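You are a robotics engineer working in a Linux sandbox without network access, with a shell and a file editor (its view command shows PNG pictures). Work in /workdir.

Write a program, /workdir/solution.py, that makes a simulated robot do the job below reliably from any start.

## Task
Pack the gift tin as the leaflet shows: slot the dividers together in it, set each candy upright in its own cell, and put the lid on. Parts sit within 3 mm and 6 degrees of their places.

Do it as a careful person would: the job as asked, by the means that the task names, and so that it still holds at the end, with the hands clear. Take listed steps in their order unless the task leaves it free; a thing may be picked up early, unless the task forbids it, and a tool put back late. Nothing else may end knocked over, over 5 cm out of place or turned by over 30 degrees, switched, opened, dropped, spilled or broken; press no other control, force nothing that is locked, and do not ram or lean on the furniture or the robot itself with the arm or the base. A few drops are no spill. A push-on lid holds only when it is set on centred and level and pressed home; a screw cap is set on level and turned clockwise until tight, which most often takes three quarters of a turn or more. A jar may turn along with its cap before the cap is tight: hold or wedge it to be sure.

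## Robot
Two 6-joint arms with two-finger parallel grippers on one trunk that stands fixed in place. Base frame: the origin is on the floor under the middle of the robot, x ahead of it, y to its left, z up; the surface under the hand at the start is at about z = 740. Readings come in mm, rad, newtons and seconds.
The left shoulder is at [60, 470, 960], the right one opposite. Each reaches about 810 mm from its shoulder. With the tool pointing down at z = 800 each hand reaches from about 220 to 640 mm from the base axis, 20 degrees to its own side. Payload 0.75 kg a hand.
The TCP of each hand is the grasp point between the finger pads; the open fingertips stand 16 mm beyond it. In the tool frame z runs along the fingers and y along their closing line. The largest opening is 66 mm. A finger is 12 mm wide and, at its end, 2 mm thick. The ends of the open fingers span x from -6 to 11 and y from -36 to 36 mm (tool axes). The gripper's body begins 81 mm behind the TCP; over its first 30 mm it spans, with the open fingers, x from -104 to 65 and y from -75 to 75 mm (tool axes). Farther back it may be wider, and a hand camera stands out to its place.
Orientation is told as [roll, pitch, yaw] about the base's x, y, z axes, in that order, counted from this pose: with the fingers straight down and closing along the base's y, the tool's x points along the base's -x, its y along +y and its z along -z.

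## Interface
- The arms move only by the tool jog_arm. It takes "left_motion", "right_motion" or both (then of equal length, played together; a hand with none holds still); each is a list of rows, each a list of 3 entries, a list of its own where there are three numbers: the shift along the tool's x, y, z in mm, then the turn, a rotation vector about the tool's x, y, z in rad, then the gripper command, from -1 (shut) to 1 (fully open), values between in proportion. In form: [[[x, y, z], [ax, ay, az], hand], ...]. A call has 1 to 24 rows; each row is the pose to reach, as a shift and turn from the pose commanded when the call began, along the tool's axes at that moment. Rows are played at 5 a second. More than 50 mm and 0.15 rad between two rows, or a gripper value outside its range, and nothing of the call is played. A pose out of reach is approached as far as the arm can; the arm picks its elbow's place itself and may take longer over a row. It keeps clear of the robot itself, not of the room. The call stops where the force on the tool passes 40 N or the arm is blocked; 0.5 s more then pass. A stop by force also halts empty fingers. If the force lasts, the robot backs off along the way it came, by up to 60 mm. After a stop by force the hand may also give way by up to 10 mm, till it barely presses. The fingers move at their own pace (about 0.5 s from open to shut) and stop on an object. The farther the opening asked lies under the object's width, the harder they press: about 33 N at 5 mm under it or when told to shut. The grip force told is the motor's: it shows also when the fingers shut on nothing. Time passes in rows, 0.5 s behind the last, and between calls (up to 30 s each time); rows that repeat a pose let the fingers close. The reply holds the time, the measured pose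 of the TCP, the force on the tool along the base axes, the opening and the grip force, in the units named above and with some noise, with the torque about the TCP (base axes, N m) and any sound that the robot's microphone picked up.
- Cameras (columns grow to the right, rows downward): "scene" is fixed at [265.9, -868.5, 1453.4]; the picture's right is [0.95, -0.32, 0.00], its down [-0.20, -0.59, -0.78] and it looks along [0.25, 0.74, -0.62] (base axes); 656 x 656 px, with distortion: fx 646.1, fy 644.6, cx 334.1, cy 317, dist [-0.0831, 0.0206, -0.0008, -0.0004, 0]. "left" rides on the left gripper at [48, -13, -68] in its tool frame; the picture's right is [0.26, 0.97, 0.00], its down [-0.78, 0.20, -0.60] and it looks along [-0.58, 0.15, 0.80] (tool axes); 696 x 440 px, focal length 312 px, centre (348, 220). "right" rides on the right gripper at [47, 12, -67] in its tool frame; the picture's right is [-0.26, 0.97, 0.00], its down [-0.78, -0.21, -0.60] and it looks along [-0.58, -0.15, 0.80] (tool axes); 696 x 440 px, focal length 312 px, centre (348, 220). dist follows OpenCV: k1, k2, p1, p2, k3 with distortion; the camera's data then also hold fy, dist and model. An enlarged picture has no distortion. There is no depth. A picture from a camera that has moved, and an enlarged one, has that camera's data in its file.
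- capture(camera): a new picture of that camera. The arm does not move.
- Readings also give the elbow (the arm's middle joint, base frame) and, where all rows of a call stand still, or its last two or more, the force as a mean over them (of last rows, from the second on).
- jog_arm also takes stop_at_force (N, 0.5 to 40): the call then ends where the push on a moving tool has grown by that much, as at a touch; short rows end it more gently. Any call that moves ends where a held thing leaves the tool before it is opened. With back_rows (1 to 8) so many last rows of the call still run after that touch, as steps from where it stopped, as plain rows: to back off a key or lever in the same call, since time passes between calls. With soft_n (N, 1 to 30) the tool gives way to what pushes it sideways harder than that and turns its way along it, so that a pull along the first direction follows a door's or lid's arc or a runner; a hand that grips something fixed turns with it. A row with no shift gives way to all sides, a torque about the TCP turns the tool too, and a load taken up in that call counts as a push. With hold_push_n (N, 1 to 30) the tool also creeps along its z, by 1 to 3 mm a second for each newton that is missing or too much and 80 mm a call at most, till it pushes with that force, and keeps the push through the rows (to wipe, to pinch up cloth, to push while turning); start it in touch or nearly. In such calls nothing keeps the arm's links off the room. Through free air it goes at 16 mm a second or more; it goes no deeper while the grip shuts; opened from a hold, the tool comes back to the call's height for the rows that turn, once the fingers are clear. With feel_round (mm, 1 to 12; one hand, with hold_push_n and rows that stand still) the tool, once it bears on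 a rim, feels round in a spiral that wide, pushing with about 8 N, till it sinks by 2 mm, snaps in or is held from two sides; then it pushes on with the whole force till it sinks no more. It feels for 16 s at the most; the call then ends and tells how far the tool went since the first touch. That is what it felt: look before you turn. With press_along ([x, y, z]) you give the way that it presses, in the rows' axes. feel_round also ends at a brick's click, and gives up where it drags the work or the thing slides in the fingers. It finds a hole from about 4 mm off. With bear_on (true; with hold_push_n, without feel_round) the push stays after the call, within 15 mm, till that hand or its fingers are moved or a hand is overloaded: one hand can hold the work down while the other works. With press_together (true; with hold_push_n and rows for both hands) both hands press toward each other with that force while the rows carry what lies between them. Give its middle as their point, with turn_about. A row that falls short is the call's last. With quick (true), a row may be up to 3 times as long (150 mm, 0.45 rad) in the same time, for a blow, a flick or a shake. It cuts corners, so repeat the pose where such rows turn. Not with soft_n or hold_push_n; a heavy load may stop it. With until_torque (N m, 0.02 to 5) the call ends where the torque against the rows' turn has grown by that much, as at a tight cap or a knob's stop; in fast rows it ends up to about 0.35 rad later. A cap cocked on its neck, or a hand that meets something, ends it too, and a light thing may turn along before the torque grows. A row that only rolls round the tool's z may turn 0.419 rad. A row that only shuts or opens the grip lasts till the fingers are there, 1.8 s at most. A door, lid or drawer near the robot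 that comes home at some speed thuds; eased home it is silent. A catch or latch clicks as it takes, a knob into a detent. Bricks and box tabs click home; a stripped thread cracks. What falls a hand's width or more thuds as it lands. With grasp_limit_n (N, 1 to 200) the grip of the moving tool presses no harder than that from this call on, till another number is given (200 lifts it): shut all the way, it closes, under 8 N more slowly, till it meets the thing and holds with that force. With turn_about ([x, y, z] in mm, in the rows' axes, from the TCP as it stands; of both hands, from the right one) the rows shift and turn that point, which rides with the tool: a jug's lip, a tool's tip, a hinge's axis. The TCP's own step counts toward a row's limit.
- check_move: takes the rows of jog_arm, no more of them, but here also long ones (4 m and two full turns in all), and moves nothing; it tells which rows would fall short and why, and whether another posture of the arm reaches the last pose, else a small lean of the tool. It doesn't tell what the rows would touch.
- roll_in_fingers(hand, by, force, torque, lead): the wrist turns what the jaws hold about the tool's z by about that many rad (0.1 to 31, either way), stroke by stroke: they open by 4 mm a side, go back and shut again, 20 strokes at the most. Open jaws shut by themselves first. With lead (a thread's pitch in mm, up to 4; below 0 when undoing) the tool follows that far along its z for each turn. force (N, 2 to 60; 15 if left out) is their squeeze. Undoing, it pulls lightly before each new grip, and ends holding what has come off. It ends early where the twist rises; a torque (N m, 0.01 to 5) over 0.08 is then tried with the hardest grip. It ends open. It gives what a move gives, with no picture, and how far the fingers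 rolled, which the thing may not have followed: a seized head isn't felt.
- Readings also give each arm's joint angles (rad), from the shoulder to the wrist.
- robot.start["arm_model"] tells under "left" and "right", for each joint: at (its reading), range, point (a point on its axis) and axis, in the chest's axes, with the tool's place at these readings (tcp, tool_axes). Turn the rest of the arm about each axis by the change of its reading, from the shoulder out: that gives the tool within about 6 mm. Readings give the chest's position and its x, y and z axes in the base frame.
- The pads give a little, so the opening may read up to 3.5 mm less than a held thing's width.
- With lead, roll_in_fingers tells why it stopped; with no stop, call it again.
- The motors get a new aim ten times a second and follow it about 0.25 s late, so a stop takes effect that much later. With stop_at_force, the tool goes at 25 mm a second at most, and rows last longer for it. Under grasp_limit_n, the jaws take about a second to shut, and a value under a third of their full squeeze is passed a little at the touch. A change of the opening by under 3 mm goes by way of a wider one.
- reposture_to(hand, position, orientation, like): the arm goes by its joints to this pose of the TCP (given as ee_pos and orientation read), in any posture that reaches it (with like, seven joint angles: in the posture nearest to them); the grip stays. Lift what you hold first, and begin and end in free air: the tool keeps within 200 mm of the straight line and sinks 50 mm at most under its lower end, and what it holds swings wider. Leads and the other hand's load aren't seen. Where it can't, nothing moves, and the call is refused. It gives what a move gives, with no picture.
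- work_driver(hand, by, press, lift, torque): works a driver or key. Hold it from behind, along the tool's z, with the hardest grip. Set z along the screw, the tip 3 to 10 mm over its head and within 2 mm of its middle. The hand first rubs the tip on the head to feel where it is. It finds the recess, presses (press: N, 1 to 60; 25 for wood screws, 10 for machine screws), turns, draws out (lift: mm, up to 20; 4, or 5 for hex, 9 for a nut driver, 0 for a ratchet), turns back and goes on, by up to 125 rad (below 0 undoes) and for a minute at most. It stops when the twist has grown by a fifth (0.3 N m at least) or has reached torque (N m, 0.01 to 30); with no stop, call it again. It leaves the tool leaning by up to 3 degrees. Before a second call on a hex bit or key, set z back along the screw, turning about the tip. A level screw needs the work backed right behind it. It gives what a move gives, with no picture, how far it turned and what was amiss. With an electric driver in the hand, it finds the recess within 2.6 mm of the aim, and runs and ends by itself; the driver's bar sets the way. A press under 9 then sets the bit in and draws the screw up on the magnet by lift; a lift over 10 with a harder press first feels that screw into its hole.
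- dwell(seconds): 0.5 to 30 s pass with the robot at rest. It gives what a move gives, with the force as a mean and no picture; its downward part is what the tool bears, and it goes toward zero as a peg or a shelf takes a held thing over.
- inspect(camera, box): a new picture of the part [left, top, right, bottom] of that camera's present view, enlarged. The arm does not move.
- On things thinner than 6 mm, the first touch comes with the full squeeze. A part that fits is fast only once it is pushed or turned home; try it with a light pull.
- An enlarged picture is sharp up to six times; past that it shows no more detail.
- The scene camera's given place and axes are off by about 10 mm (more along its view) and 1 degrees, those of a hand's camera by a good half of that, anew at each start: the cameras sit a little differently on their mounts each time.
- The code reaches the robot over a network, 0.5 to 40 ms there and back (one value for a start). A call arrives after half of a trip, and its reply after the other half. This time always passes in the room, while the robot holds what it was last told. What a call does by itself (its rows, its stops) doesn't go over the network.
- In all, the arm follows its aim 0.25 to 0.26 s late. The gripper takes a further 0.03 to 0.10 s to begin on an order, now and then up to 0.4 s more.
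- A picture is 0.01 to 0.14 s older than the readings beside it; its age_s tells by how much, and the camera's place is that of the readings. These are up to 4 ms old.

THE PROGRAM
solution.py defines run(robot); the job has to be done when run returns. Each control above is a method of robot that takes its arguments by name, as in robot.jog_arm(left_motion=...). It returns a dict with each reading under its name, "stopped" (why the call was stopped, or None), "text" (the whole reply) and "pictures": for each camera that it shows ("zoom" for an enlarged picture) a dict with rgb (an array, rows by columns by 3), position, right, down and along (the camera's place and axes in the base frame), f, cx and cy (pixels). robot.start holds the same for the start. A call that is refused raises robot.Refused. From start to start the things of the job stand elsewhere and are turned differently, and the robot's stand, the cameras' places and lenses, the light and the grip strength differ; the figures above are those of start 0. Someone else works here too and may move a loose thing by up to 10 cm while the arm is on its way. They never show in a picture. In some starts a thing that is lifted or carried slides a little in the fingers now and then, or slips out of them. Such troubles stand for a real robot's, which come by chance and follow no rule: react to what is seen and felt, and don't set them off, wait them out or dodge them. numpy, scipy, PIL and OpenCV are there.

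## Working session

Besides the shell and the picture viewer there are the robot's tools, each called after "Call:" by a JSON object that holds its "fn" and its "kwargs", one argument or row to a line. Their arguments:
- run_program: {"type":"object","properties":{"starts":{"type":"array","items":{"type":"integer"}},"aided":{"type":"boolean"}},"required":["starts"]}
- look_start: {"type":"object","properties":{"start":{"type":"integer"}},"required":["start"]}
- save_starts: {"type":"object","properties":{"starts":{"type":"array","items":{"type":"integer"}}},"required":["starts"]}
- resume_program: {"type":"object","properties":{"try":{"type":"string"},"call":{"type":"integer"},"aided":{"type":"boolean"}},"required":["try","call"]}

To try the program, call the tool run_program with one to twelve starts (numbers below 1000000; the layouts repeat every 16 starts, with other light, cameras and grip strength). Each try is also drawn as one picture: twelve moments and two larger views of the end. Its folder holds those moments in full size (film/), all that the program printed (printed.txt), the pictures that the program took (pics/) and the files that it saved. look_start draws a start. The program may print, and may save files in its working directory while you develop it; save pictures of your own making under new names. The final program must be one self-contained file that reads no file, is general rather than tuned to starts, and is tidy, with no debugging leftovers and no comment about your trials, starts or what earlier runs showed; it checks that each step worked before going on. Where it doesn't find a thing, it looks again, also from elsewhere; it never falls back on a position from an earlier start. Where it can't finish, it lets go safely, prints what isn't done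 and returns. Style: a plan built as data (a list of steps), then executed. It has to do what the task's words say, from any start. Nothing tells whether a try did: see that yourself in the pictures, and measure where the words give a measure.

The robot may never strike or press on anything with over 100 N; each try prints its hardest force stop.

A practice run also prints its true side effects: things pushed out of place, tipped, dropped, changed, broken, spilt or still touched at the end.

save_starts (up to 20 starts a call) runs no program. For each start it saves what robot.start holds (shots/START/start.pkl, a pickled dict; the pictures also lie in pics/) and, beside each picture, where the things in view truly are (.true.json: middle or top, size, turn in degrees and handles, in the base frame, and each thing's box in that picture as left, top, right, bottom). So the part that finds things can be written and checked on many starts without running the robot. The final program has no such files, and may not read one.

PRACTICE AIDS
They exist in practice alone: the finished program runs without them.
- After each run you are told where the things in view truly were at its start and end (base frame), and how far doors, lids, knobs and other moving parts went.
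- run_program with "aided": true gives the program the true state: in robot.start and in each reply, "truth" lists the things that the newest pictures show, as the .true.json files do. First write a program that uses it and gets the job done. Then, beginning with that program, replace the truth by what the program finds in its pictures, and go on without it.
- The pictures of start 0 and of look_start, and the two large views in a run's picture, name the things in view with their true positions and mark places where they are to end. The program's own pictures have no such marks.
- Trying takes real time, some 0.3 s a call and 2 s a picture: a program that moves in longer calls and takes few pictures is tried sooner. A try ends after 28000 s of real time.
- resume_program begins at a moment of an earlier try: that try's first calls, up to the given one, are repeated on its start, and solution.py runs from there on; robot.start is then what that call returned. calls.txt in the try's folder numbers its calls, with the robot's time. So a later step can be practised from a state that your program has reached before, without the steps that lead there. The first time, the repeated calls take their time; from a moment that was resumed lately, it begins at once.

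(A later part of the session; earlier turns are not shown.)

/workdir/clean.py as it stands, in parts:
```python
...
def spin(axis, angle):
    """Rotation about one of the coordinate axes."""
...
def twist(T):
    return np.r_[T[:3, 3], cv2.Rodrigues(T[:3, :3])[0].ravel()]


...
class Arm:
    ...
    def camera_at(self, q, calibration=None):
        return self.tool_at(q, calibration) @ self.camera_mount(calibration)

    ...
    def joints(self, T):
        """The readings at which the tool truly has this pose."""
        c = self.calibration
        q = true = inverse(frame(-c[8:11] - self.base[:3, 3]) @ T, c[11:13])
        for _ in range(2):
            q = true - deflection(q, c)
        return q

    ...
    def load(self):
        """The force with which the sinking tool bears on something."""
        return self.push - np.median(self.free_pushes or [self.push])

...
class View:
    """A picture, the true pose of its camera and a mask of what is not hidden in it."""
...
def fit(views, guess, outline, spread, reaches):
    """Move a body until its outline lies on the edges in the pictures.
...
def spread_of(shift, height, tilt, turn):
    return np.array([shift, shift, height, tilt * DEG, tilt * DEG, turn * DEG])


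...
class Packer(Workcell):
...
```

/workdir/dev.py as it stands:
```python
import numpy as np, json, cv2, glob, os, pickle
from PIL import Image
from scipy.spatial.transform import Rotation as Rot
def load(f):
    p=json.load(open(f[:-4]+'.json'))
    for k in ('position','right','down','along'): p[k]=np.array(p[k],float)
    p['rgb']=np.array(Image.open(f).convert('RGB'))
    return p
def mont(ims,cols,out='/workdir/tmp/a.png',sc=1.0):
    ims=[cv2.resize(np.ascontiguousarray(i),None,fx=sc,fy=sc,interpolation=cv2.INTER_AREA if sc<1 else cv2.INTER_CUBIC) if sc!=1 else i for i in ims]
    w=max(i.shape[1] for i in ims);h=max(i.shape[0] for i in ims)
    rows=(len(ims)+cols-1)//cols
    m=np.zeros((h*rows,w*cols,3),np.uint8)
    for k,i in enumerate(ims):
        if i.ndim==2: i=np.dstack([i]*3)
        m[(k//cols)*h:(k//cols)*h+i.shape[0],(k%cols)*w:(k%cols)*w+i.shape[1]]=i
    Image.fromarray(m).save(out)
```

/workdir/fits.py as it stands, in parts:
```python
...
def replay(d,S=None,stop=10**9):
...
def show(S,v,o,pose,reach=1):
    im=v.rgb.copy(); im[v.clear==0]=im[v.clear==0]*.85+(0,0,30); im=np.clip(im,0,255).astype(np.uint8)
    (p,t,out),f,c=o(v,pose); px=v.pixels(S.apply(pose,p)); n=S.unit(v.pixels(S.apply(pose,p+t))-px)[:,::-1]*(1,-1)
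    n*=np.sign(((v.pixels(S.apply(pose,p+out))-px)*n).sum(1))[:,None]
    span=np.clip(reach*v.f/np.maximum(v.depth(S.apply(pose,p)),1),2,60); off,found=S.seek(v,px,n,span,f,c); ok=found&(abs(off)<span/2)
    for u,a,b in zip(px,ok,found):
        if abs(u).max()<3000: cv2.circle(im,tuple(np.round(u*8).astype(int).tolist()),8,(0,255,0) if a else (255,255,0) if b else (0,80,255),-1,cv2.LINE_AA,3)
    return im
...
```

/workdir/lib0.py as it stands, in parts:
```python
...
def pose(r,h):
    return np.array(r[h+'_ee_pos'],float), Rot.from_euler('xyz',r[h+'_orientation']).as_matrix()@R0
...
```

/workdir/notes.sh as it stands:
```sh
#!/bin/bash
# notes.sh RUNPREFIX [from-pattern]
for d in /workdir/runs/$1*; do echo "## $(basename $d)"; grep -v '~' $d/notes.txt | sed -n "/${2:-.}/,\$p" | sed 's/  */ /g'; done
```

```bash
cd /workdir; ./notes.sh 029; grep -v '~glide\|~aim' runs/029_start9/notes.txt | sed 's/  */ /g' | sed -n '13,33p'
```

```text
## 029_start16
[0] == trimtest
[5] posture [ 0.98 0.97 0.75 -0. 1.24 0.03]
[14] V 0 (1.5, 1) (2.7 1.6 0.3) (0.9 1.5 1.4) (0.4 1.1 1.6) (-0.1 -0.3 1.4) (-0.4 -0.4 1.3)
[18] V 0 (-1, -0.5) (-2.9 -1.9 1.3) (-0.1 -2.0 6.9) (0.9 -1.7 9.3) (0.7 0.5 9.0) (-1.2 0.8 6.3)
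[27] V 1 (1.5, 1) (2.2 2.4 -0.7) (-0.7 -0.4 0.3) (-0.7 -0.5 0.5) (0.9 -0.5 3.3) (0.8 -0.7 2.5)
[31] V 1 (-1, -0.5) (-1.7 -2.2 2.5) (-1.9 -0.9 2.6) (-0.6 -0.7 0.1) (0.5 -0.6 1.6) (0.5 0.7 1.9)
[42] V 2 (1.5, 1) (1.3 1.1 -0.6) (0.2 0.3 -1.3) (0.3 0.2 -1.0) (0.3 0.1 -0.8) (-0.0 -0.5 0.5)
[46] V 2 (-1, -0.5) (-2.5 -2.0 0.5) (-1.7 -1.8 2.0) (0.9 -0.4 2.1) (0.5 -0.1 2.2) (0.6 -0.0 2.4)
[47] posture [ 1.02 0.84 1. 0. 1.3 -1.43]
[57] V 0 (1.5, 1) (1.6 1.0 0.4) (2.0 0.2 2.4) (0.9 -0.1 4.2) (-0.3 -0.2 4.1) (-0.5 -0.3 4.1)
[61] V 0 (-1, -0.5) (-3.0 -1.8 4.1) (0.2 -1.5 9.2) (0.3 -1.5 9.3) (0.2 -0.9 9.3) (0.5 -0.6 9.1)
[71] V 1 (1.5, 1) (1.5 1.6 -0.2) (1.9 1.6 1.5) (-0.3 0.7 1.9) (-0.3 0.3 2.1) (-0.1 0.0 2.5)
[75] V 1 (-1, -0.5) (-2.6 -1.5 2.5) (0.2 -1.7 4.5) (0.5 -1.7 4.5) (-0.1 0.2 4.1) (-0.2 0.2 4.2)
[86] V 2 (1.5, 1) (2.3 2.2 1.3) (1.1 2.6 1.5) (0.3 1.8 1.5) (0.1 0.0 1.8) (0.0 -0.0 1.8)
[90] V 2 (-1, -0.5) (-2.5 -1.5 1.8) (-1.7 -1.6 2.5) (0.4 -1.6 2.6) (0.4 -1.5 2.7) (-0.1 0.1 1.8)
[91] posture [ 0.91 0.54 1.6 0.36 0.79 -1.07]
[101] V 0 (1.5, 1) (1.0 2.0 0.2) (1.1 0.2 0.6) (1.2 0.1 1.5) (1.4 -0.1 2.7) (1.2 -0.2 3.3)
[105] V 0 (-1, -0.5) (-1.3 -1.7 3.3) (-1.3 -1.7 3.3) (-1.3 -1.1 3.4) (-0.6 -0.4 4.2) (-0.4 -0.4 4.5)
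[115] V 1 (1.5, 1) (2.1 1.7 0.5) (1.5 -0.4 1.0) (-0.3 -1.6 0.8) (-0.3 -1.3 1.0) (0.1 -0.9 1.1)
[119] V 1 (-1, -0.5) (-2.4 -2.4 1.1) (-0.5 -0.1 1.7) (-0.5 0.0 1.9) (-0.4 0.1 2.0) (-0.1 0.4 2.7)
[130] V 2 (1.5, 1) (2.1 0.3 1.5) (1.0 -0.3 1.4) (-0.3 -0.1 0.9) (-0.2 -0.2 1.0) (1.2 -0.0 2.9)
[134] V 2 (-1, -0.5) (-1.3 -1.5 2.9) (-1.2 -1.7 3.0) (1.0 -0.8 3.2) (0.9 -0.7 3.1) (0.7 -0.6 3.1)
## 029_start9
[0] == trimtest
[5] posture [ 0.98 0.97 0.75 -0. 1.24 0.03]
[15] V 0 (1.5, 1) (1.4 1.1 2.3) (1.9 1.5 4.8) (0.1 1.4 4.9) (0.0 1.2 5.3) (-0.2 0.2 4.9)
[19] V 0 (-1, -0.5) (-2.7 -1.3 4.9) (-1.5 -1.4 7.0) (-0.0 -1.4 9.6) (0.7 -1.2 10.7) (0.4 -0.6 10.8)
[28] V 1 (1.5, 1) (1.1 1.7 -0.8) (1.4 0.9 1.9) (1.6 0.3 6.1) (1.0 0.3 5.3) (0.9 0.3 5.2)
[32] V 1 (-1, -0.5) (-1.6 -1.2 5.2) (-2.2 -1.4 5.1) (0.7 -1.1 6.3) (0.8 -1.1 6.1) (-1.5 0.2 5.1)
[43] V 2 (1.5, 1) (3.3 0.9 1.0) (1.4 0.7 -0.1) (-0.7 0.5 -0.7) (-0.9 0.5 -0.5) (0.2 0.5 2.8)
[47] V 2 (-1, -0.5) (-2.3 -1.0 2.8) (0.0 -1.5 1.6) (-0.2 -1.5 1.5) (-0.4 -0.8 1.7) (-0.4 -0.3 1.7)
[48] posture [ 1.02 0.84 1. 0. 1.3 -1.43]
[58] V 0 (1.5, 1) (1.9 1.3 0.3) (2.6 1.2 4.3) (-0.0 0.8 4.3) (-0.2 0.7 4.2) (-0.3 -0.2 4.0)
[62] V 0 (-1, -0.5) (-2.8 -1.7 4.0) (-2.5 -1.8 4.4) (1.1 -0.7 9.0) (1.2 -0.6 9.1) (1.0 -0.5 9.0)
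[71] V 1 (1.5, 1) (1.7 1.4 -0.4) (1.2 2.1 0.7) (1.5 1.0 2.7) (0.2 0.8 3.4) (0.4 -0.0 3.3)
[75] V 1 (-1, -0.5) (-2.1 -1.5 3.3) (-2.6 -1.6 3.7) (-0.7 -0.9 4.0) (0.1 -1.1 4.0) (0.1 -0.3 4.2)
[86] V 2 (1.5, 1) (1.8 1.4 1.2) (0.8 0.8 1.2) (0.7 0.4 1.3) (0.5 0.1 1.5) (-0.7 -0.6 1.4)
[90] V 2 (-1, -0.5) (-3.2 -2.1 1.4) (-1.7 -1.9 1.3) (-0.7 -1.4 1.6) (-0.5 -0.5 2.0) (1.4 1.5 2.7)
[91] posture [ 0.91 0.54 1.6 0.36 0.79 -1.07]
[101] V 0 (1.5, 1) (1.0 1.2 -0.3) (2.0 -0.2 1.5) (2.3 -0.5 3.5) (1.1 -0.2 4.4) (-0.2 -0.2 4.2)
[105] V 0 (-1, -0.5) (-2.7 -1.7 4.2) (-2.7 -1.7 4.2) (-0.7 -0.4 5.8) (0.7 -0.0 7.1) (0.8 0.0 7.2)
[116] V 1 (1.5, 1) (1.6 1.1 2.8) (0.9 -0.8 3.1) (1.1 -0.9 3.6) (0.8 -0.9 3.4) (0.7 -0.8 3.5)
[120] V 1 (-1, -0.5) (-1.8 -2.3 3.5) (-2.0 -0.2 3.5) (-1.6 0.7 3.9) (-0.4 1.0 4.4) (-0.3 1.0 4.6)
[131] V 2 (1.5, 1) (1.4 -0.1 -0.2) (1.5 -0.1 0.0) (-0.2 -0.5 0.2) (-0.0 -0.5 0.4) (0.1 -0.5 0.5)
[135] V 2 (-1, -0.5) (-2.4 -2.0 0.5) (-1.3 -0.7 0.7) (-0.5 -0.0 1.1) (-0.1 0.1 1.3) (0.2 0.5 1.4)
~ cmd [ 2.3 0. -0. -0.5 -4.2 2.4] got [ 2.5 0.4 8.2 -4.3 -8.6 1.9]
~ cmd [ 1.3 0. -0. -0.3 -5.6 1.4] got [ 0.7 -0.3 15.2 0.8 -17.9 0.6]
~ cmd [ 0.5 0. -0. -0.1 -6.3 0.5] got [ 0.1 0.4 -3.2 -0.1 0.8 0.1]
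~ cmd [ 0.4 0. -0. -0.1 -4. 0.5] got [-0.3 0.4 -1.1 1.1 0.7 -0.6]
[28] V 1 (1.5, 1) (1.1 1.7 -0.8) (1.4 0.9 1.9) (1.6 0.3 6.1) (1.0 0.3 5.3) (0.9 0.3 5.2)
~ cmd [-1.7 -0. 0.1 0.4 6.3 -1.9] got [ 0.3 -1. 2.2 -0.2 -5.1 0.4]
~ cmd [-2. -0. 0. 0.5 8.7 -2.1] got [-0.4 2.4 -2.4 -0.5 16.1 -0.3]
~ cmd [-1.5 -0. 0. 0.3 -2.8 -1.5] got [ 0. -1. 1.4 -0. -0.3 0.1]
~ cmd [-1.5 0. -0. 0.3 -3.3 -1.6] got [-1.7 0.3 -2.8 -1.4 -8.5 0.7]
[32] V 1 (-1, -0.5) (-1.6 -1.2 5.2) (-2.2 -1.4 5.1) (0.7 -1.1 6.3) (0.8 -1.1 6.1) (-1.5 0.2 5.1)
~ cmd [ 1.2 0. -0. -0.3 -13. 1.4] got [-0.4 1.8 -6.5 2. -2.4 -1. ]
~ cmd [ 1. 0. -0. -0.3 -5.7 1.1] got [ 0.5 -5.1 9.7 -0.6 -19.6 0.8]
~ cmd [ 0.7 0. -0. -0.1 2.8 0.7] got [ 0.1 0.4 0.1 -0. -1.4 0.1]
~ cmd [ 0.7 0. -0. -0.1 3.7 0.7] got [-0.2 0.2 10.3 0.5 -7.6 -2.2]
[43] V 2 (1.5, 1) (3.3 0.9 1.0) (1.4 0.7 -0.1) (-0.7 0.5 -0.7) (-0.9 0.5 -0.5) (0.2 0.5 2.8)
~ cmd [-1.4 -0. 0.1 0.4 9.3 -1.6] got [ 1.4 3.1 -12. -1.9 25. 1.9]
~ cmd [-2.1 -0. 0.1 0.4 -0.1 -2.2] got [ 0. 1.2 -2.8 -0. 1.5 0. ]
~ cmd [-2.1 -0. 0. 0.4 0.8 -2.2] got [-1.1 -0.8 2.4 -0.2 -3.6 1. ]
~ cmd [-1.2 0. -0. 0.2 1.7 -1.2] got [-0.9 -0.2 0.3 0.2 -0.2 -0.9]
[47] V 2 (-1, -0.5) (-2.3 -1.0 2.8) (0.0 -1.5 1.6) (-0.2 -1.5 1.5) (-0.4 -0.8 1.7) (-0.4 -0.3 1.7)
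[48] posture [ 1.02 0.84 1. 0. 1.3 -1.43]
```

```bash
cd /workdir; cat > tmp/f3.py <<'EOF'
import sys; sys.path.insert(0,'/workdir')
from fits import *
import pickle
D={}
for run,calls in (('028_start0',(163,165,178,198)),('028_start2',(138,141,155,170,174)),('028_start13',(141,143,157,181,209)),('028_start16',(172,246,276,350,446,513,223)),('028_start9',(209,225,344,372))):
    S,F=replay(f'/workdir/runs/{run}',load(f'/workdir/runs/{run}/solution.py'),stop=max(calls)+2)
    for c in calls:
        fs=[f for f in F if f[0]==c]
        if not fs: print('none',run,c); continue
        i,views,g,o,a,r=fs[-1]; D[run,c]=(dict(views[0].__dict__),g,o.__name__,r.pose)
pickle.dump(D,open('/workdir/tmp/views.pkl','wb'))
EOF
python tmp/f3.py; cat > tmp/f4.py <<'EOF'
import sys; sys.path.insert(0,'/workdir')
from fits import *
import pickle
S=load('/workdir/clean.py'); D=pickle.load(open('/workdir/tmp/views.pkl','rb'))
def V(d):
    v=S.View.__new__(S.View); v.__dict__.update(d); return v
if __name__=='__main__':
    ims=[]
    for k in (('028_start0',163),('028_start16',246),('028_start16',446),('028_start9',209)):
        d,g,o,p=D[k]; v=V(d); ims.append(show(S,v,S.tin_outline,p,1.5))
        r=S.fit([v],p,S.tin_outline,S.spread_of(15,15,4,4),(8,6,4,3,2,1.5)); print(k,r.share,S.twist(S.inv(g)@r.pose)*(1,1,1,57,57,57),v.f)
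    mont(ims,2)
EOF
python tmp/f4.py
```

```text
('028_start0', 163) 0.7970297029702971 [-0.42472769 -4.81335922 -4.44772683 -1.22081029  0.36111774 -0.88295688] 311.8
('028_start16', 246) 0.8541666666666666 [ 1.53226739 -0.54647554 -1.77092909  0.22071258 -0.74086982 -0.04582124] 311.8
('028_start16', 446) 0.8727272727272727 [-2.9422349   1.03625229 -3.0131698   0.7850147  -1.29803853  0.5962389 ] 311.8
('028_start9', 209) 0.8695652173913043 [1.30405308 0.43781622 0.93458348 1.48308752 0.2951491  0.09629781] 311.8
```

View /workdir/tmp/a.png

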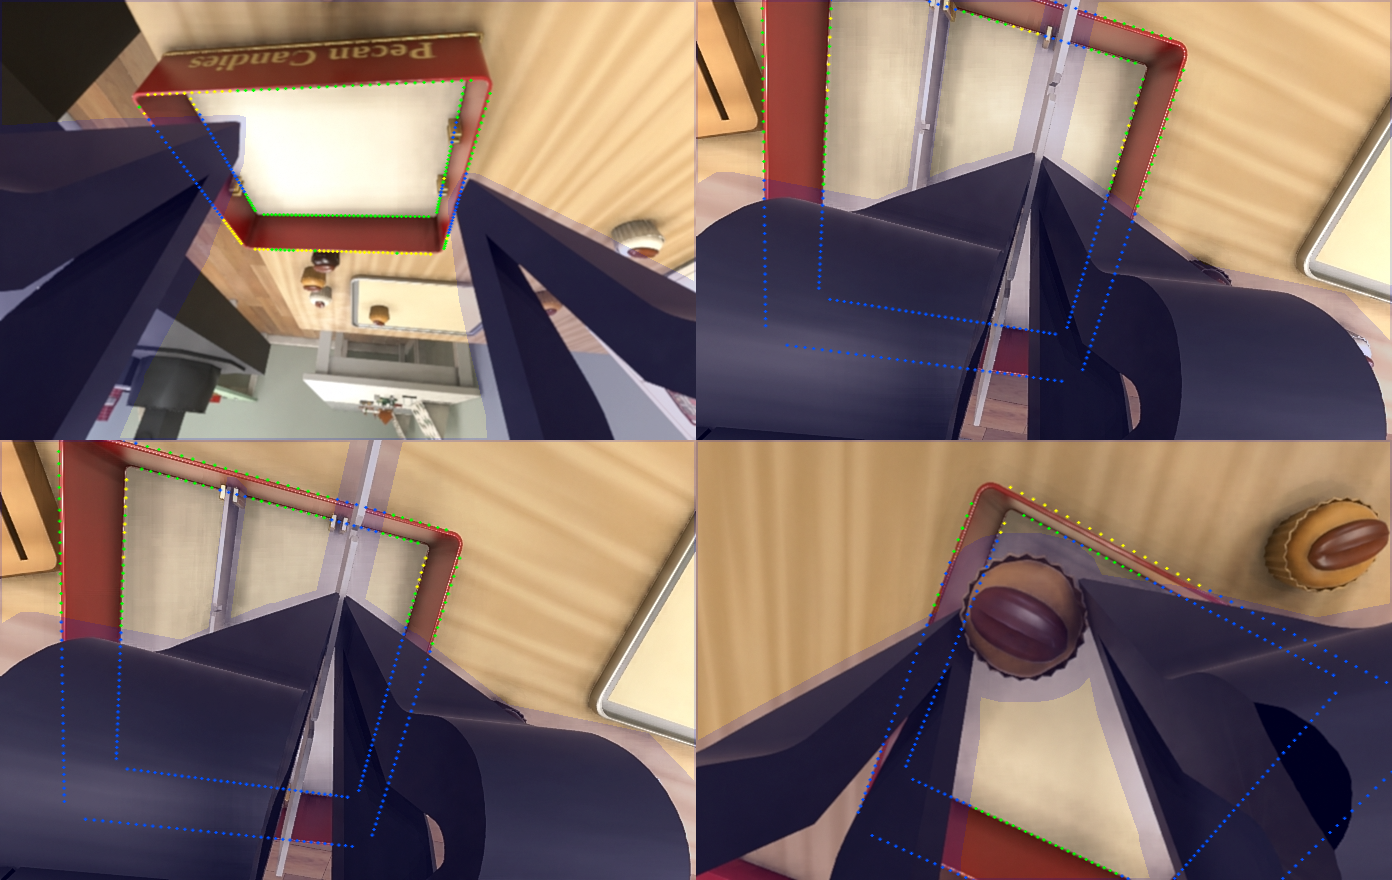

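```bash
cd /workdir; cat > tmp/g1.py <<'EOF'
import sys; sys.path.insert(0,'/workdir')
from fits import *
import pickle
for run in sys.argv[1:]:
    S=load(f'/workdir/runs/{run}/solution.py'); keep={}
    orig=S.Packer.__init__
    def init(s,r): orig(s,r); keep['P']=s
    S.Packer.__init__=init
    S,F=replay(f'/workdir/runs/{run}',S)
    P=keep['P']; out={}
    for i,views,g,o,a,r in F:
        if o.__name__!='tin_outline' or r.share<0.5: continue
        v=views[0]; arm=min(P.arms,key=lambda a:np.linalg.norm(a.camera_at(v.joints)[:3,3]-v.pose[:3,3]))
        key=v.joints.tobytes()
        if key in out and out[key]['matched']>r.matched: continue
        d=dict(v.__dict__); d['rgb']=d['rgb'].astype(np.uint8)
        out[key]=dict(call=i,view=d,side=arm.side,pose=r.pose,matched=r.matched,cam=arm.camera_at(v.joints),calib=len(a[-1])>=7 or a[-1][0]==12)
    pickle.dump((list(out.values()),{a.side:(a.calibration,a.mount,a.base) for a in P.arms},[(a.side,pl,m.args[1:]) for a,pl,m in P.calibration.sightings]),open(f'/workdir/tmp/tin_{run}.pkl','wb')); print(run,len(out))
EOF
(python tmp/g1.py 028_start0 028_start16 028_start9 & python tmp/g1.py 027_start5 028_start18 028_start13; wait)
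cat > tmp/g2.py <<'EOF'
import sys; sys.path.insert(0,'/workdir')
from fits import *
import pickle
S=load('/workdir/clean.py'); np.set_printoptions(precision=2,suppress=True,linewidth=170)
def V(d):
    v=S.View.__new__(S.View); v.__dict__.update(d); v.rgb=v.rgb.astype(np.float32); return v
if __name__=='__main__':
  for run in sys.argv[1:]:
    L,C,_=pickle.load(open(f'/workdir/tmp/tin_{run}.pkl','rb')); print(run)
    for side in C: print(side,np.degrees(C[side][0][:8]),C[side][0][8:16],np.degrees(C[side][0][16:]))
    for e in L:
        v=V(e['view']); p=e['cam']@S.inv(v.pose)@e['pose']; v.pose=e['cam']
        r=S.fit([v],p,S.tin_outline,S.spread_of(30,30,10,10),(6,6,4,4,3,2,2,1.5,1.5))
        cov=np.linalg.inv(r.information+np.diag([1e-4]*3+[1]*3)); ax=S.spin(2,v.joints[0]); n=r.pose[:3,2]@ax
        if r.matched>70: print(e['call'],e['side'][0],'C' if e['calib'] else ' ',v.joints,r.matched,'%.2f z %.1f tilt rad %.2f tan %.2f | sd %.1f %.2f'%(r.share,r.pose[2,3]-740,np.degrees(n[0]),np.degrees(n[1]),cov[2,2]**.5,np.degrees((cov[3,3]+cov[4,4])**.5)))
EOF
python tmp/g2.py 028_start0 028_start16
```

```text
028_start0 38
028_start16 51
028_start9 46
027_start5 66
028_start18 48
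028_start13 36
028_start0
left [-0.48  1.3  -0.95 -2.65 -3.34 -0.39 -0.28 -0.41] [-0.06  2.45  2.97  0.22  0.47 -3.11  3.03  7.16] [0.29 0.06 0.28]
right [ 0.12  0.1   0.26 -3.59  0.46 -3.21  0.08 -0.13] [  0.06  -2.45   3.06  -0.8    1.29   1.66   0.12 -12.55] [-0.06  0.13 -0.22]
49 r C [ 0.89  0.49  0.94 -0.23  1.35 -2.57] 283 0.93 z -1.1 tilt rad 0.22 tan -0.17 | sd 0.9 1.01
52 r C [ 1.49  0.56  1.28 -0.45  1.49  1.4 ] 192 0.88 z -0.7 tilt rad 0.75 tan 0.03 | sd 1.2 0.56
54 r C [ 0.9  -0.37  2.5  -0.24  0.49 -0.07] 193 0.89 z -1.7 tilt rad -0.44 tan -0.14 | sd 1.8 0.51
56 r C [ 0.16  0.35  1.57  0.59  1.42 -1.32] 204 0.83 z -0.7 tilt rad 0.27 tan -0.58 | sd 0.8 0.54
58 r C [ 0.87  0.26  2.13 -0.48  0.25  0.16] 138 0.81 z -1.1 tilt rad -0.10 tan 0.04 | sd 0.9 0.43
61 r C [ 1.16  1.06  0.62 -0.47  1.55  2.45] 167 0.87 z -0.3 tilt rad 0.15 tan 0.11 | sd 0.6 0.40
61 r C [ 0.78 -0.36  2.04  0.    1.46 -0.  ] 176 0.95 z -3.2 tilt rad -0.69 tan -0.33 | sd 3.2 0.83
61 r C [ 1.04  0.15  1.61  0.    1.38 -0.  ] 169 0.95 z -2.2 tilt rad -0.80 tan -0.77 | sd 2.0 1.04
61 r C [ 0.56  0.15  1.61  0.    1.38 -0.  ] 97 0.92 z -1.4 tilt rad -1.39 tan -0.65 | sd 1.6 1.21
61 r C [ 0.84  0.61  1.09 -0.    1.44  0.  ] 180 0.76 z -2.0 tilt rad 0.16 tan 0.87 | sd 0.6 0.69
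66 l C [-0.96  0.58  0.78 -0.18  1.27 -2.17] 265 0.87 z -0.9 tilt rad -0.71 tan -0.10 | sd 1.0 1.02
69 l C [-1.48  0.22  1.82  0.65  1.06 -0.89] 180 0.84 z -1.0 tilt rad -0.68 tan -0.57 | sd 1.7 0.56
71 l C [-0.58  0.1   1.9  -0.54  1.01  0.76] 175 0.80 z -9.5 tilt rad 0.03 tan 1.80 | sd 4.2 1.02
73 l C [-1.02 -0.08  2.2   0.32  0.56  0.18] 196 0.91 z -2.2 tilt rad -0.51 tan -0.40 | sd 1.8 0.56
75 l C [-0.36  0.78  0.87 -0.5   1.5   2.15] 172 0.80 z -0.8 tilt rad 0.58 tan 0.71 | sd 1.6 0.55
77 l C [-1.    0.47  1.75  0.35  0.47  0.16] 149 0.73 z -4.6 tilt rad -0.30 tan 1.02 | sd 1.7 0.75
77 l C [-0.78 -0.36  2.04 -0.    1.47  0.  ] 149 0.91 z -10.4 tilt rad -0.36 tan 1.67 | sd 7.5 1.74
77 l C [-1.05  0.15  1.61 -0.    1.38 -0.  ] 198 0.90 z -2.0 tilt rad -0.85 tan -0.46 | sd 2.0 0.65
77 l C [-0.84  0.61  1.09  0.    1.44 -0.  ] 143 0.75 z -3.6 tilt rad -1.11 tan -1.26 | sd 1.1 0.94
106 r   [ 0.93  0.64  1.46  0.06  1.03 -0.64] 81 0.92 z -0.9 tilt rad -0.05 tan 0.04 | sd 0.7 1.09
133 l C [-1.16  0.7   0.51  0.45  1.8   2.09] 252 0.83 z -1.2 tilt rad -1.17 tan 0.28 | sd 1.0 1.05
136 l C [-1.22 -0.27  2.32  0.04  0.59 -0.61] 187 0.85 z -1.5 tilt rad -0.53 tan -0.38 | sd 2.1 0.61
138 l C [-0.58 -0.1   2.15 -0.58  1.02  0.88] 187 0.76 z 0.2 tilt rad -0.08 tan 0.48 | sd 1.1 0.60
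140 l C [-1.22  0.12  1.56  0.54  1.27  1.36] 206 0.79 z -0.8 tilt rad -1.39 tan -0.86 | sd 1.2 0.87
143 l C [-0.8   0.72  0.53 -0.53  1.94 -1.05] 211 0.80 z -0.3 tilt rad -0.04 tan 1.03 | sd 1.2 1.06
147 r C [ 1.68 -0.06  2.2  -0.59  1.    1.21] 186 0.88 z 0.9 tilt rad -0.02 tan 0.04 | sd 1.7 0.58
150 r C [ 1.26  0.75  0.53 -0.5   1.78 -2.34] 225 0.85 z -0.7 tilt rad 0.30 tan 0.24 | sd 1.0 1.01
153 r C [ 1.17 -0.44  2.48  0.04  0.54  0.72] 191 0.87 z -0.2 tilt rad -0.39 tan 0.05 | sd 1.7 0.55
156 r C [ 0.87 -0.13  1.9  -0.1   0.82 -2.14] 220 0.84 z -0.3 tilt rad -0.98 tan -0.82 | sd 1.0 0.78
159 r C [ 0.42 -0.24  2.31  0.71  0.97 -0.92] 190 0.91 z 0.5 tilt rad -0.04 tan -0.47 | sd 1.7 0.61
163 l   [-0.78  0.54  1.47 -0.32  1.06  1.24] 158 0.76 z -6.5 tilt rad -1.10 tan 1.56 | sd 2.3 0.77
198 r   [0.97 0.62 1.43 0.06 1.25 0.06] 109 0.58 z 0.6 tilt rad -0.39 tan 0.96 | sd 0.8 1.17
204 r C [ 1.27  0.72  0.6  -0.5   1.75 -2.31] 267 0.88 z -0.3 tilt rad 0.34 tan 0.31 | sd 0.9 0.98
207 r C [ 1.17 -0.45  2.49  0.05  0.54  0.71] 194 0.89 z -0.2 tilt rad -0.38 tan 0.01 | sd 1.7 0.55
028_start16
left [-0.27  0.72 -0.73 -2.75 -3.42 -0.26 -0.05 -0.24] [-0.04  1.26  1.37  0.88  0.48  4.21  3.26  4.02] [ 0.46 -0.03  0.4 ]
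right [-0.    0.08  0.22 -3.61  0.51 -3.31  0.04 -0.24] [ 0.04 -1.26  0.66 -0.66  0.24 -1.26  6.44  1.77] [0.9  0.36 0.18]
49 r C [ 0.86  0.45  0.95 -0.23  1.36 -2.59] 291 0.96 z -0.8 tilt rad -0.36 tan -0.09 | sd 0.8 0.97
52 r C [ 1.51  0.55  1.28 -0.44  1.51  1.41] 197 0.90 z 0.6 tilt rad 0.21 tan -0.19 | sd 1.1 0.52
54 r C [ 0.91 -0.42  2.53 -0.24  0.51 -0.07] 195 0.90 z -0.0 tilt rad 0.00 tan 0.02 | sd 1.7 0.47
56 r C [ 0.14  0.34  1.56  0.58  1.45 -1.33] 216 0.88 z -0.6 tilt rad 0.25 tan -0.34 | sd 0.7 0.49
58 r C [ 0.87  0.22  2.18 -0.49  0.24  0.18] 162 0.92 z 0.6 tilt rad 0.18 tan -0.00 | sd 0.9 0.40
60 r C [ 0.43  1.04  0.65  0.53  1.74 -1.43] 146 0.86 z 0.4 tilt rad -0.40 tan 0.08 | sd 1.4 0.70
60 r C [ 0.79 -0.36  2.04 -0.    1.47  0.01] 206 0.95 z -1.0 tilt rad -0.06 tan -0.15 | sd 2.3 0.63
60 r C [ 1.04  0.15  1.62 -0.    1.38 -0.  ] 136 0.99 z -0.6 tilt rad -0.10 tan 0.07 | sd 5.6 2.02
60 r C [0.84 0.61 1.09 0.   1.44 0.  ] 202 0.93 z 0.4 tilt rad 0.97 tan -0.19 | sd 0.7 0.70
65 l C [-0.95  0.59  0.76 -0.18  1.27 -2.16] 265 0.87 z -0.5 tilt rad -0.29 tan 0.06 | sd 0.9 0.97
68 l C [-1.48  0.25  1.78  0.66  1.07 -0.9 ] 196 0.91 z -0.3 tilt rad -0.15 tan -0.05 | sd 1.5 0.48
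70 l C [-0.59  0.1   1.89 -0.55  1.02  0.75] 176 0.81 z -2.3 tilt rad 0.15 tan 0.53 | sd 1.9 0.65
72 l C [-1.03 -0.07  2.19  0.33  0.56  0.16] 205 0.95 z 1.0 tilt rad 0.13 tan -0.22 | sd 1.4 0.48
74 l C [-0.63  0.94  0.84 -0.51  1.46  1.04] 170 0.89 z 0.5 tilt rad -0.04 tan 0.16 | sd 0.5 0.42
76 l C [-1.01  0.48  1.73  0.36  0.48  0.14] 176 0.91 z -0.3 tilt rad 0.17 tan -0.39 | sd 0.6 0.37
76 l C [-0.78 -0.36  2.04  0.    1.46  0.  ] 168 0.93 z 0.3 tilt rad -0.09 tan -0.10 | sd 3.3 0.73
76 l C [-1.04  0.15  1.61  0.    1.38  0.  ] 204 0.98 z -0.1 tilt rad -0.13 tan -0.15 | sd 1.9 0.59
76 l C [-0.84  0.62  1.09 -0.    1.43  0.  ] 173 0.91 z -0.4 tilt rad 0.23 tan 0.53 | sd 0.8 0.62
131 l C [-1.16  0.61  0.69  0.44  1.72  2.06] 277 0.91 z -0.1 tilt rad -0.28 tan -0.40 | sd 0.8 0.88
133 l C [-0.49 -0.04  2.16 -0.59  0.82  1.95] 203 0.84 z 0.1 tilt rad -0.06 tan 0.09 | sd 0.8 0.51
135 l C [-1.16  0.63  0.65  0.44  1.73  2.07] 277 0.91 z -0.2 tilt rad -0.29 tan -0.44 | sd 0.8 0.90
137 l C [-1.23  0.11  1.59  0.55  1.26  1.35] 206 0.79 z -0.1 tilt rad -0.73 tan -0.10 | sd 1.1 0.79
140 l C [-1.23 -0.25  2.3   0.04  0.6  -0.62] 203 0.93 z 1.3 tilt rad 0.06 tan -0.10 | sd 1.7 0.51
145 r C [ 0.87  0.67  0.56 -0.08  1.8  -2.18] 237 0.88 z 0.3 tilt rad 0.36 tan -0.07 | sd 1.3 0.87
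147 r C [ 0.28 -0.18  2.31  0.72  0.82 -2.03] 209 0.86 z -0.3 tilt rad -0.08 tan -0.11 | sd 0.7 0.50
149 r C [ 0.87  0.67  0.58 -0.08  1.79 -2.18] 232 0.87 z 0.0 tilt rad 0.34 tan -0.28 | sd 1.3 0.89
151 r C [ 0.86 -0.13  1.87 -0.09  0.87 -2.16] 219 0.84 z -0.1 tilt rad -0.80 tan -0.52 | sd 0.9 0.73
154 r C [ 1.71 -0.09  2.2  -0.57  1.04  1.21] 192 0.88 z 0.9 tilt rad -0.04 tan -0.03 | sd 1.4 0.50
227 l   [-1.09  0.84  1.07  0.21  1.24  1.92] 77 0.89 z -1.5 tilt rad 0.27 tan -0.55 | sd 0.8 1.50
246 l   [-1.13  1.11  0.49  0.37  1.5   1.92] 82 0.85 z -1.8 tilt rad 0.01 tan -0.77 | sd 0.7 1.28
276 l   [-1.13  1.1   0.49  0.38  1.49  1.92] 86 0.83 z -2.2 tilt rad 0.31 tan -0.99 | sd 0.8 1.40
305 l   [-1.14  1.08  0.52  0.38  1.48  1.9 ] 86 0.86 z -2.0 tilt rad 0.59 tan -1.04 | sd 0.7 1.33
324 l   [-1.14  1.08  0.53  0.38  1.48  1.89] 84 0.82 z -1.9 tilt rad -0.03 tan -0.80 | sd 0.7 1.33
350 l   [-1.12  1.13  0.49  0.38  1.45  1.91] 90 0.88 z -3.0 tilt rad -0.06 tan -1.55 | sd 0.9 1.50
369 l   [-1.13  1.09  0.52  0.38  1.48  1.9 ] 98 0.88 z -2.7 tilt rad 0.57 tan -1.66 | sd 0.8 1.43
391 l   [-1.14  1.12  0.45  0.38  1.51  1.9 ] 98 0.91 z -2.3 tilt rad -0.24 tan -1.31 | sd 0.8 1.38
424 l   [-1.14  1.12  0.52  0.39  1.45  1.89] 90 0.91 z -2.9 tilt rad -0.08 tan -1.37 | sd 0.8 1.55
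446 l   [-1.14  1.09  0.52  0.38  1.48  1.9 ] 96 0.87 z -3.1 tilt rad 0.54 tan -1.57 | sd 0.9 1.42
480 l   [-1.14  1.09  0.52  0.39  1.49  1.89] 94 0.85 z -3.4 tilt rad 1.24 tan -1.94 | sd 1.0 1.50
513 l   [-1.15  1.07  0.55  0.39  1.47  1.88] 78 0.70 z -2.4 tilt rad 0.75 tan -1.16 | sd 1.3 1.84
570 r C [ 1.23 -0.52  2.52  0.02  0.58  0.77] 194 0.89 z 1.5 tilt rad -0.12 tan 0.08 | sd 1.6 0.54
572 r C [1.12 0.68 0.54 0.23 1.97 1.27] 244 0.91 z -0.6 tilt rad -0.14 tan 0.27 | sd 1.0 0.80
```

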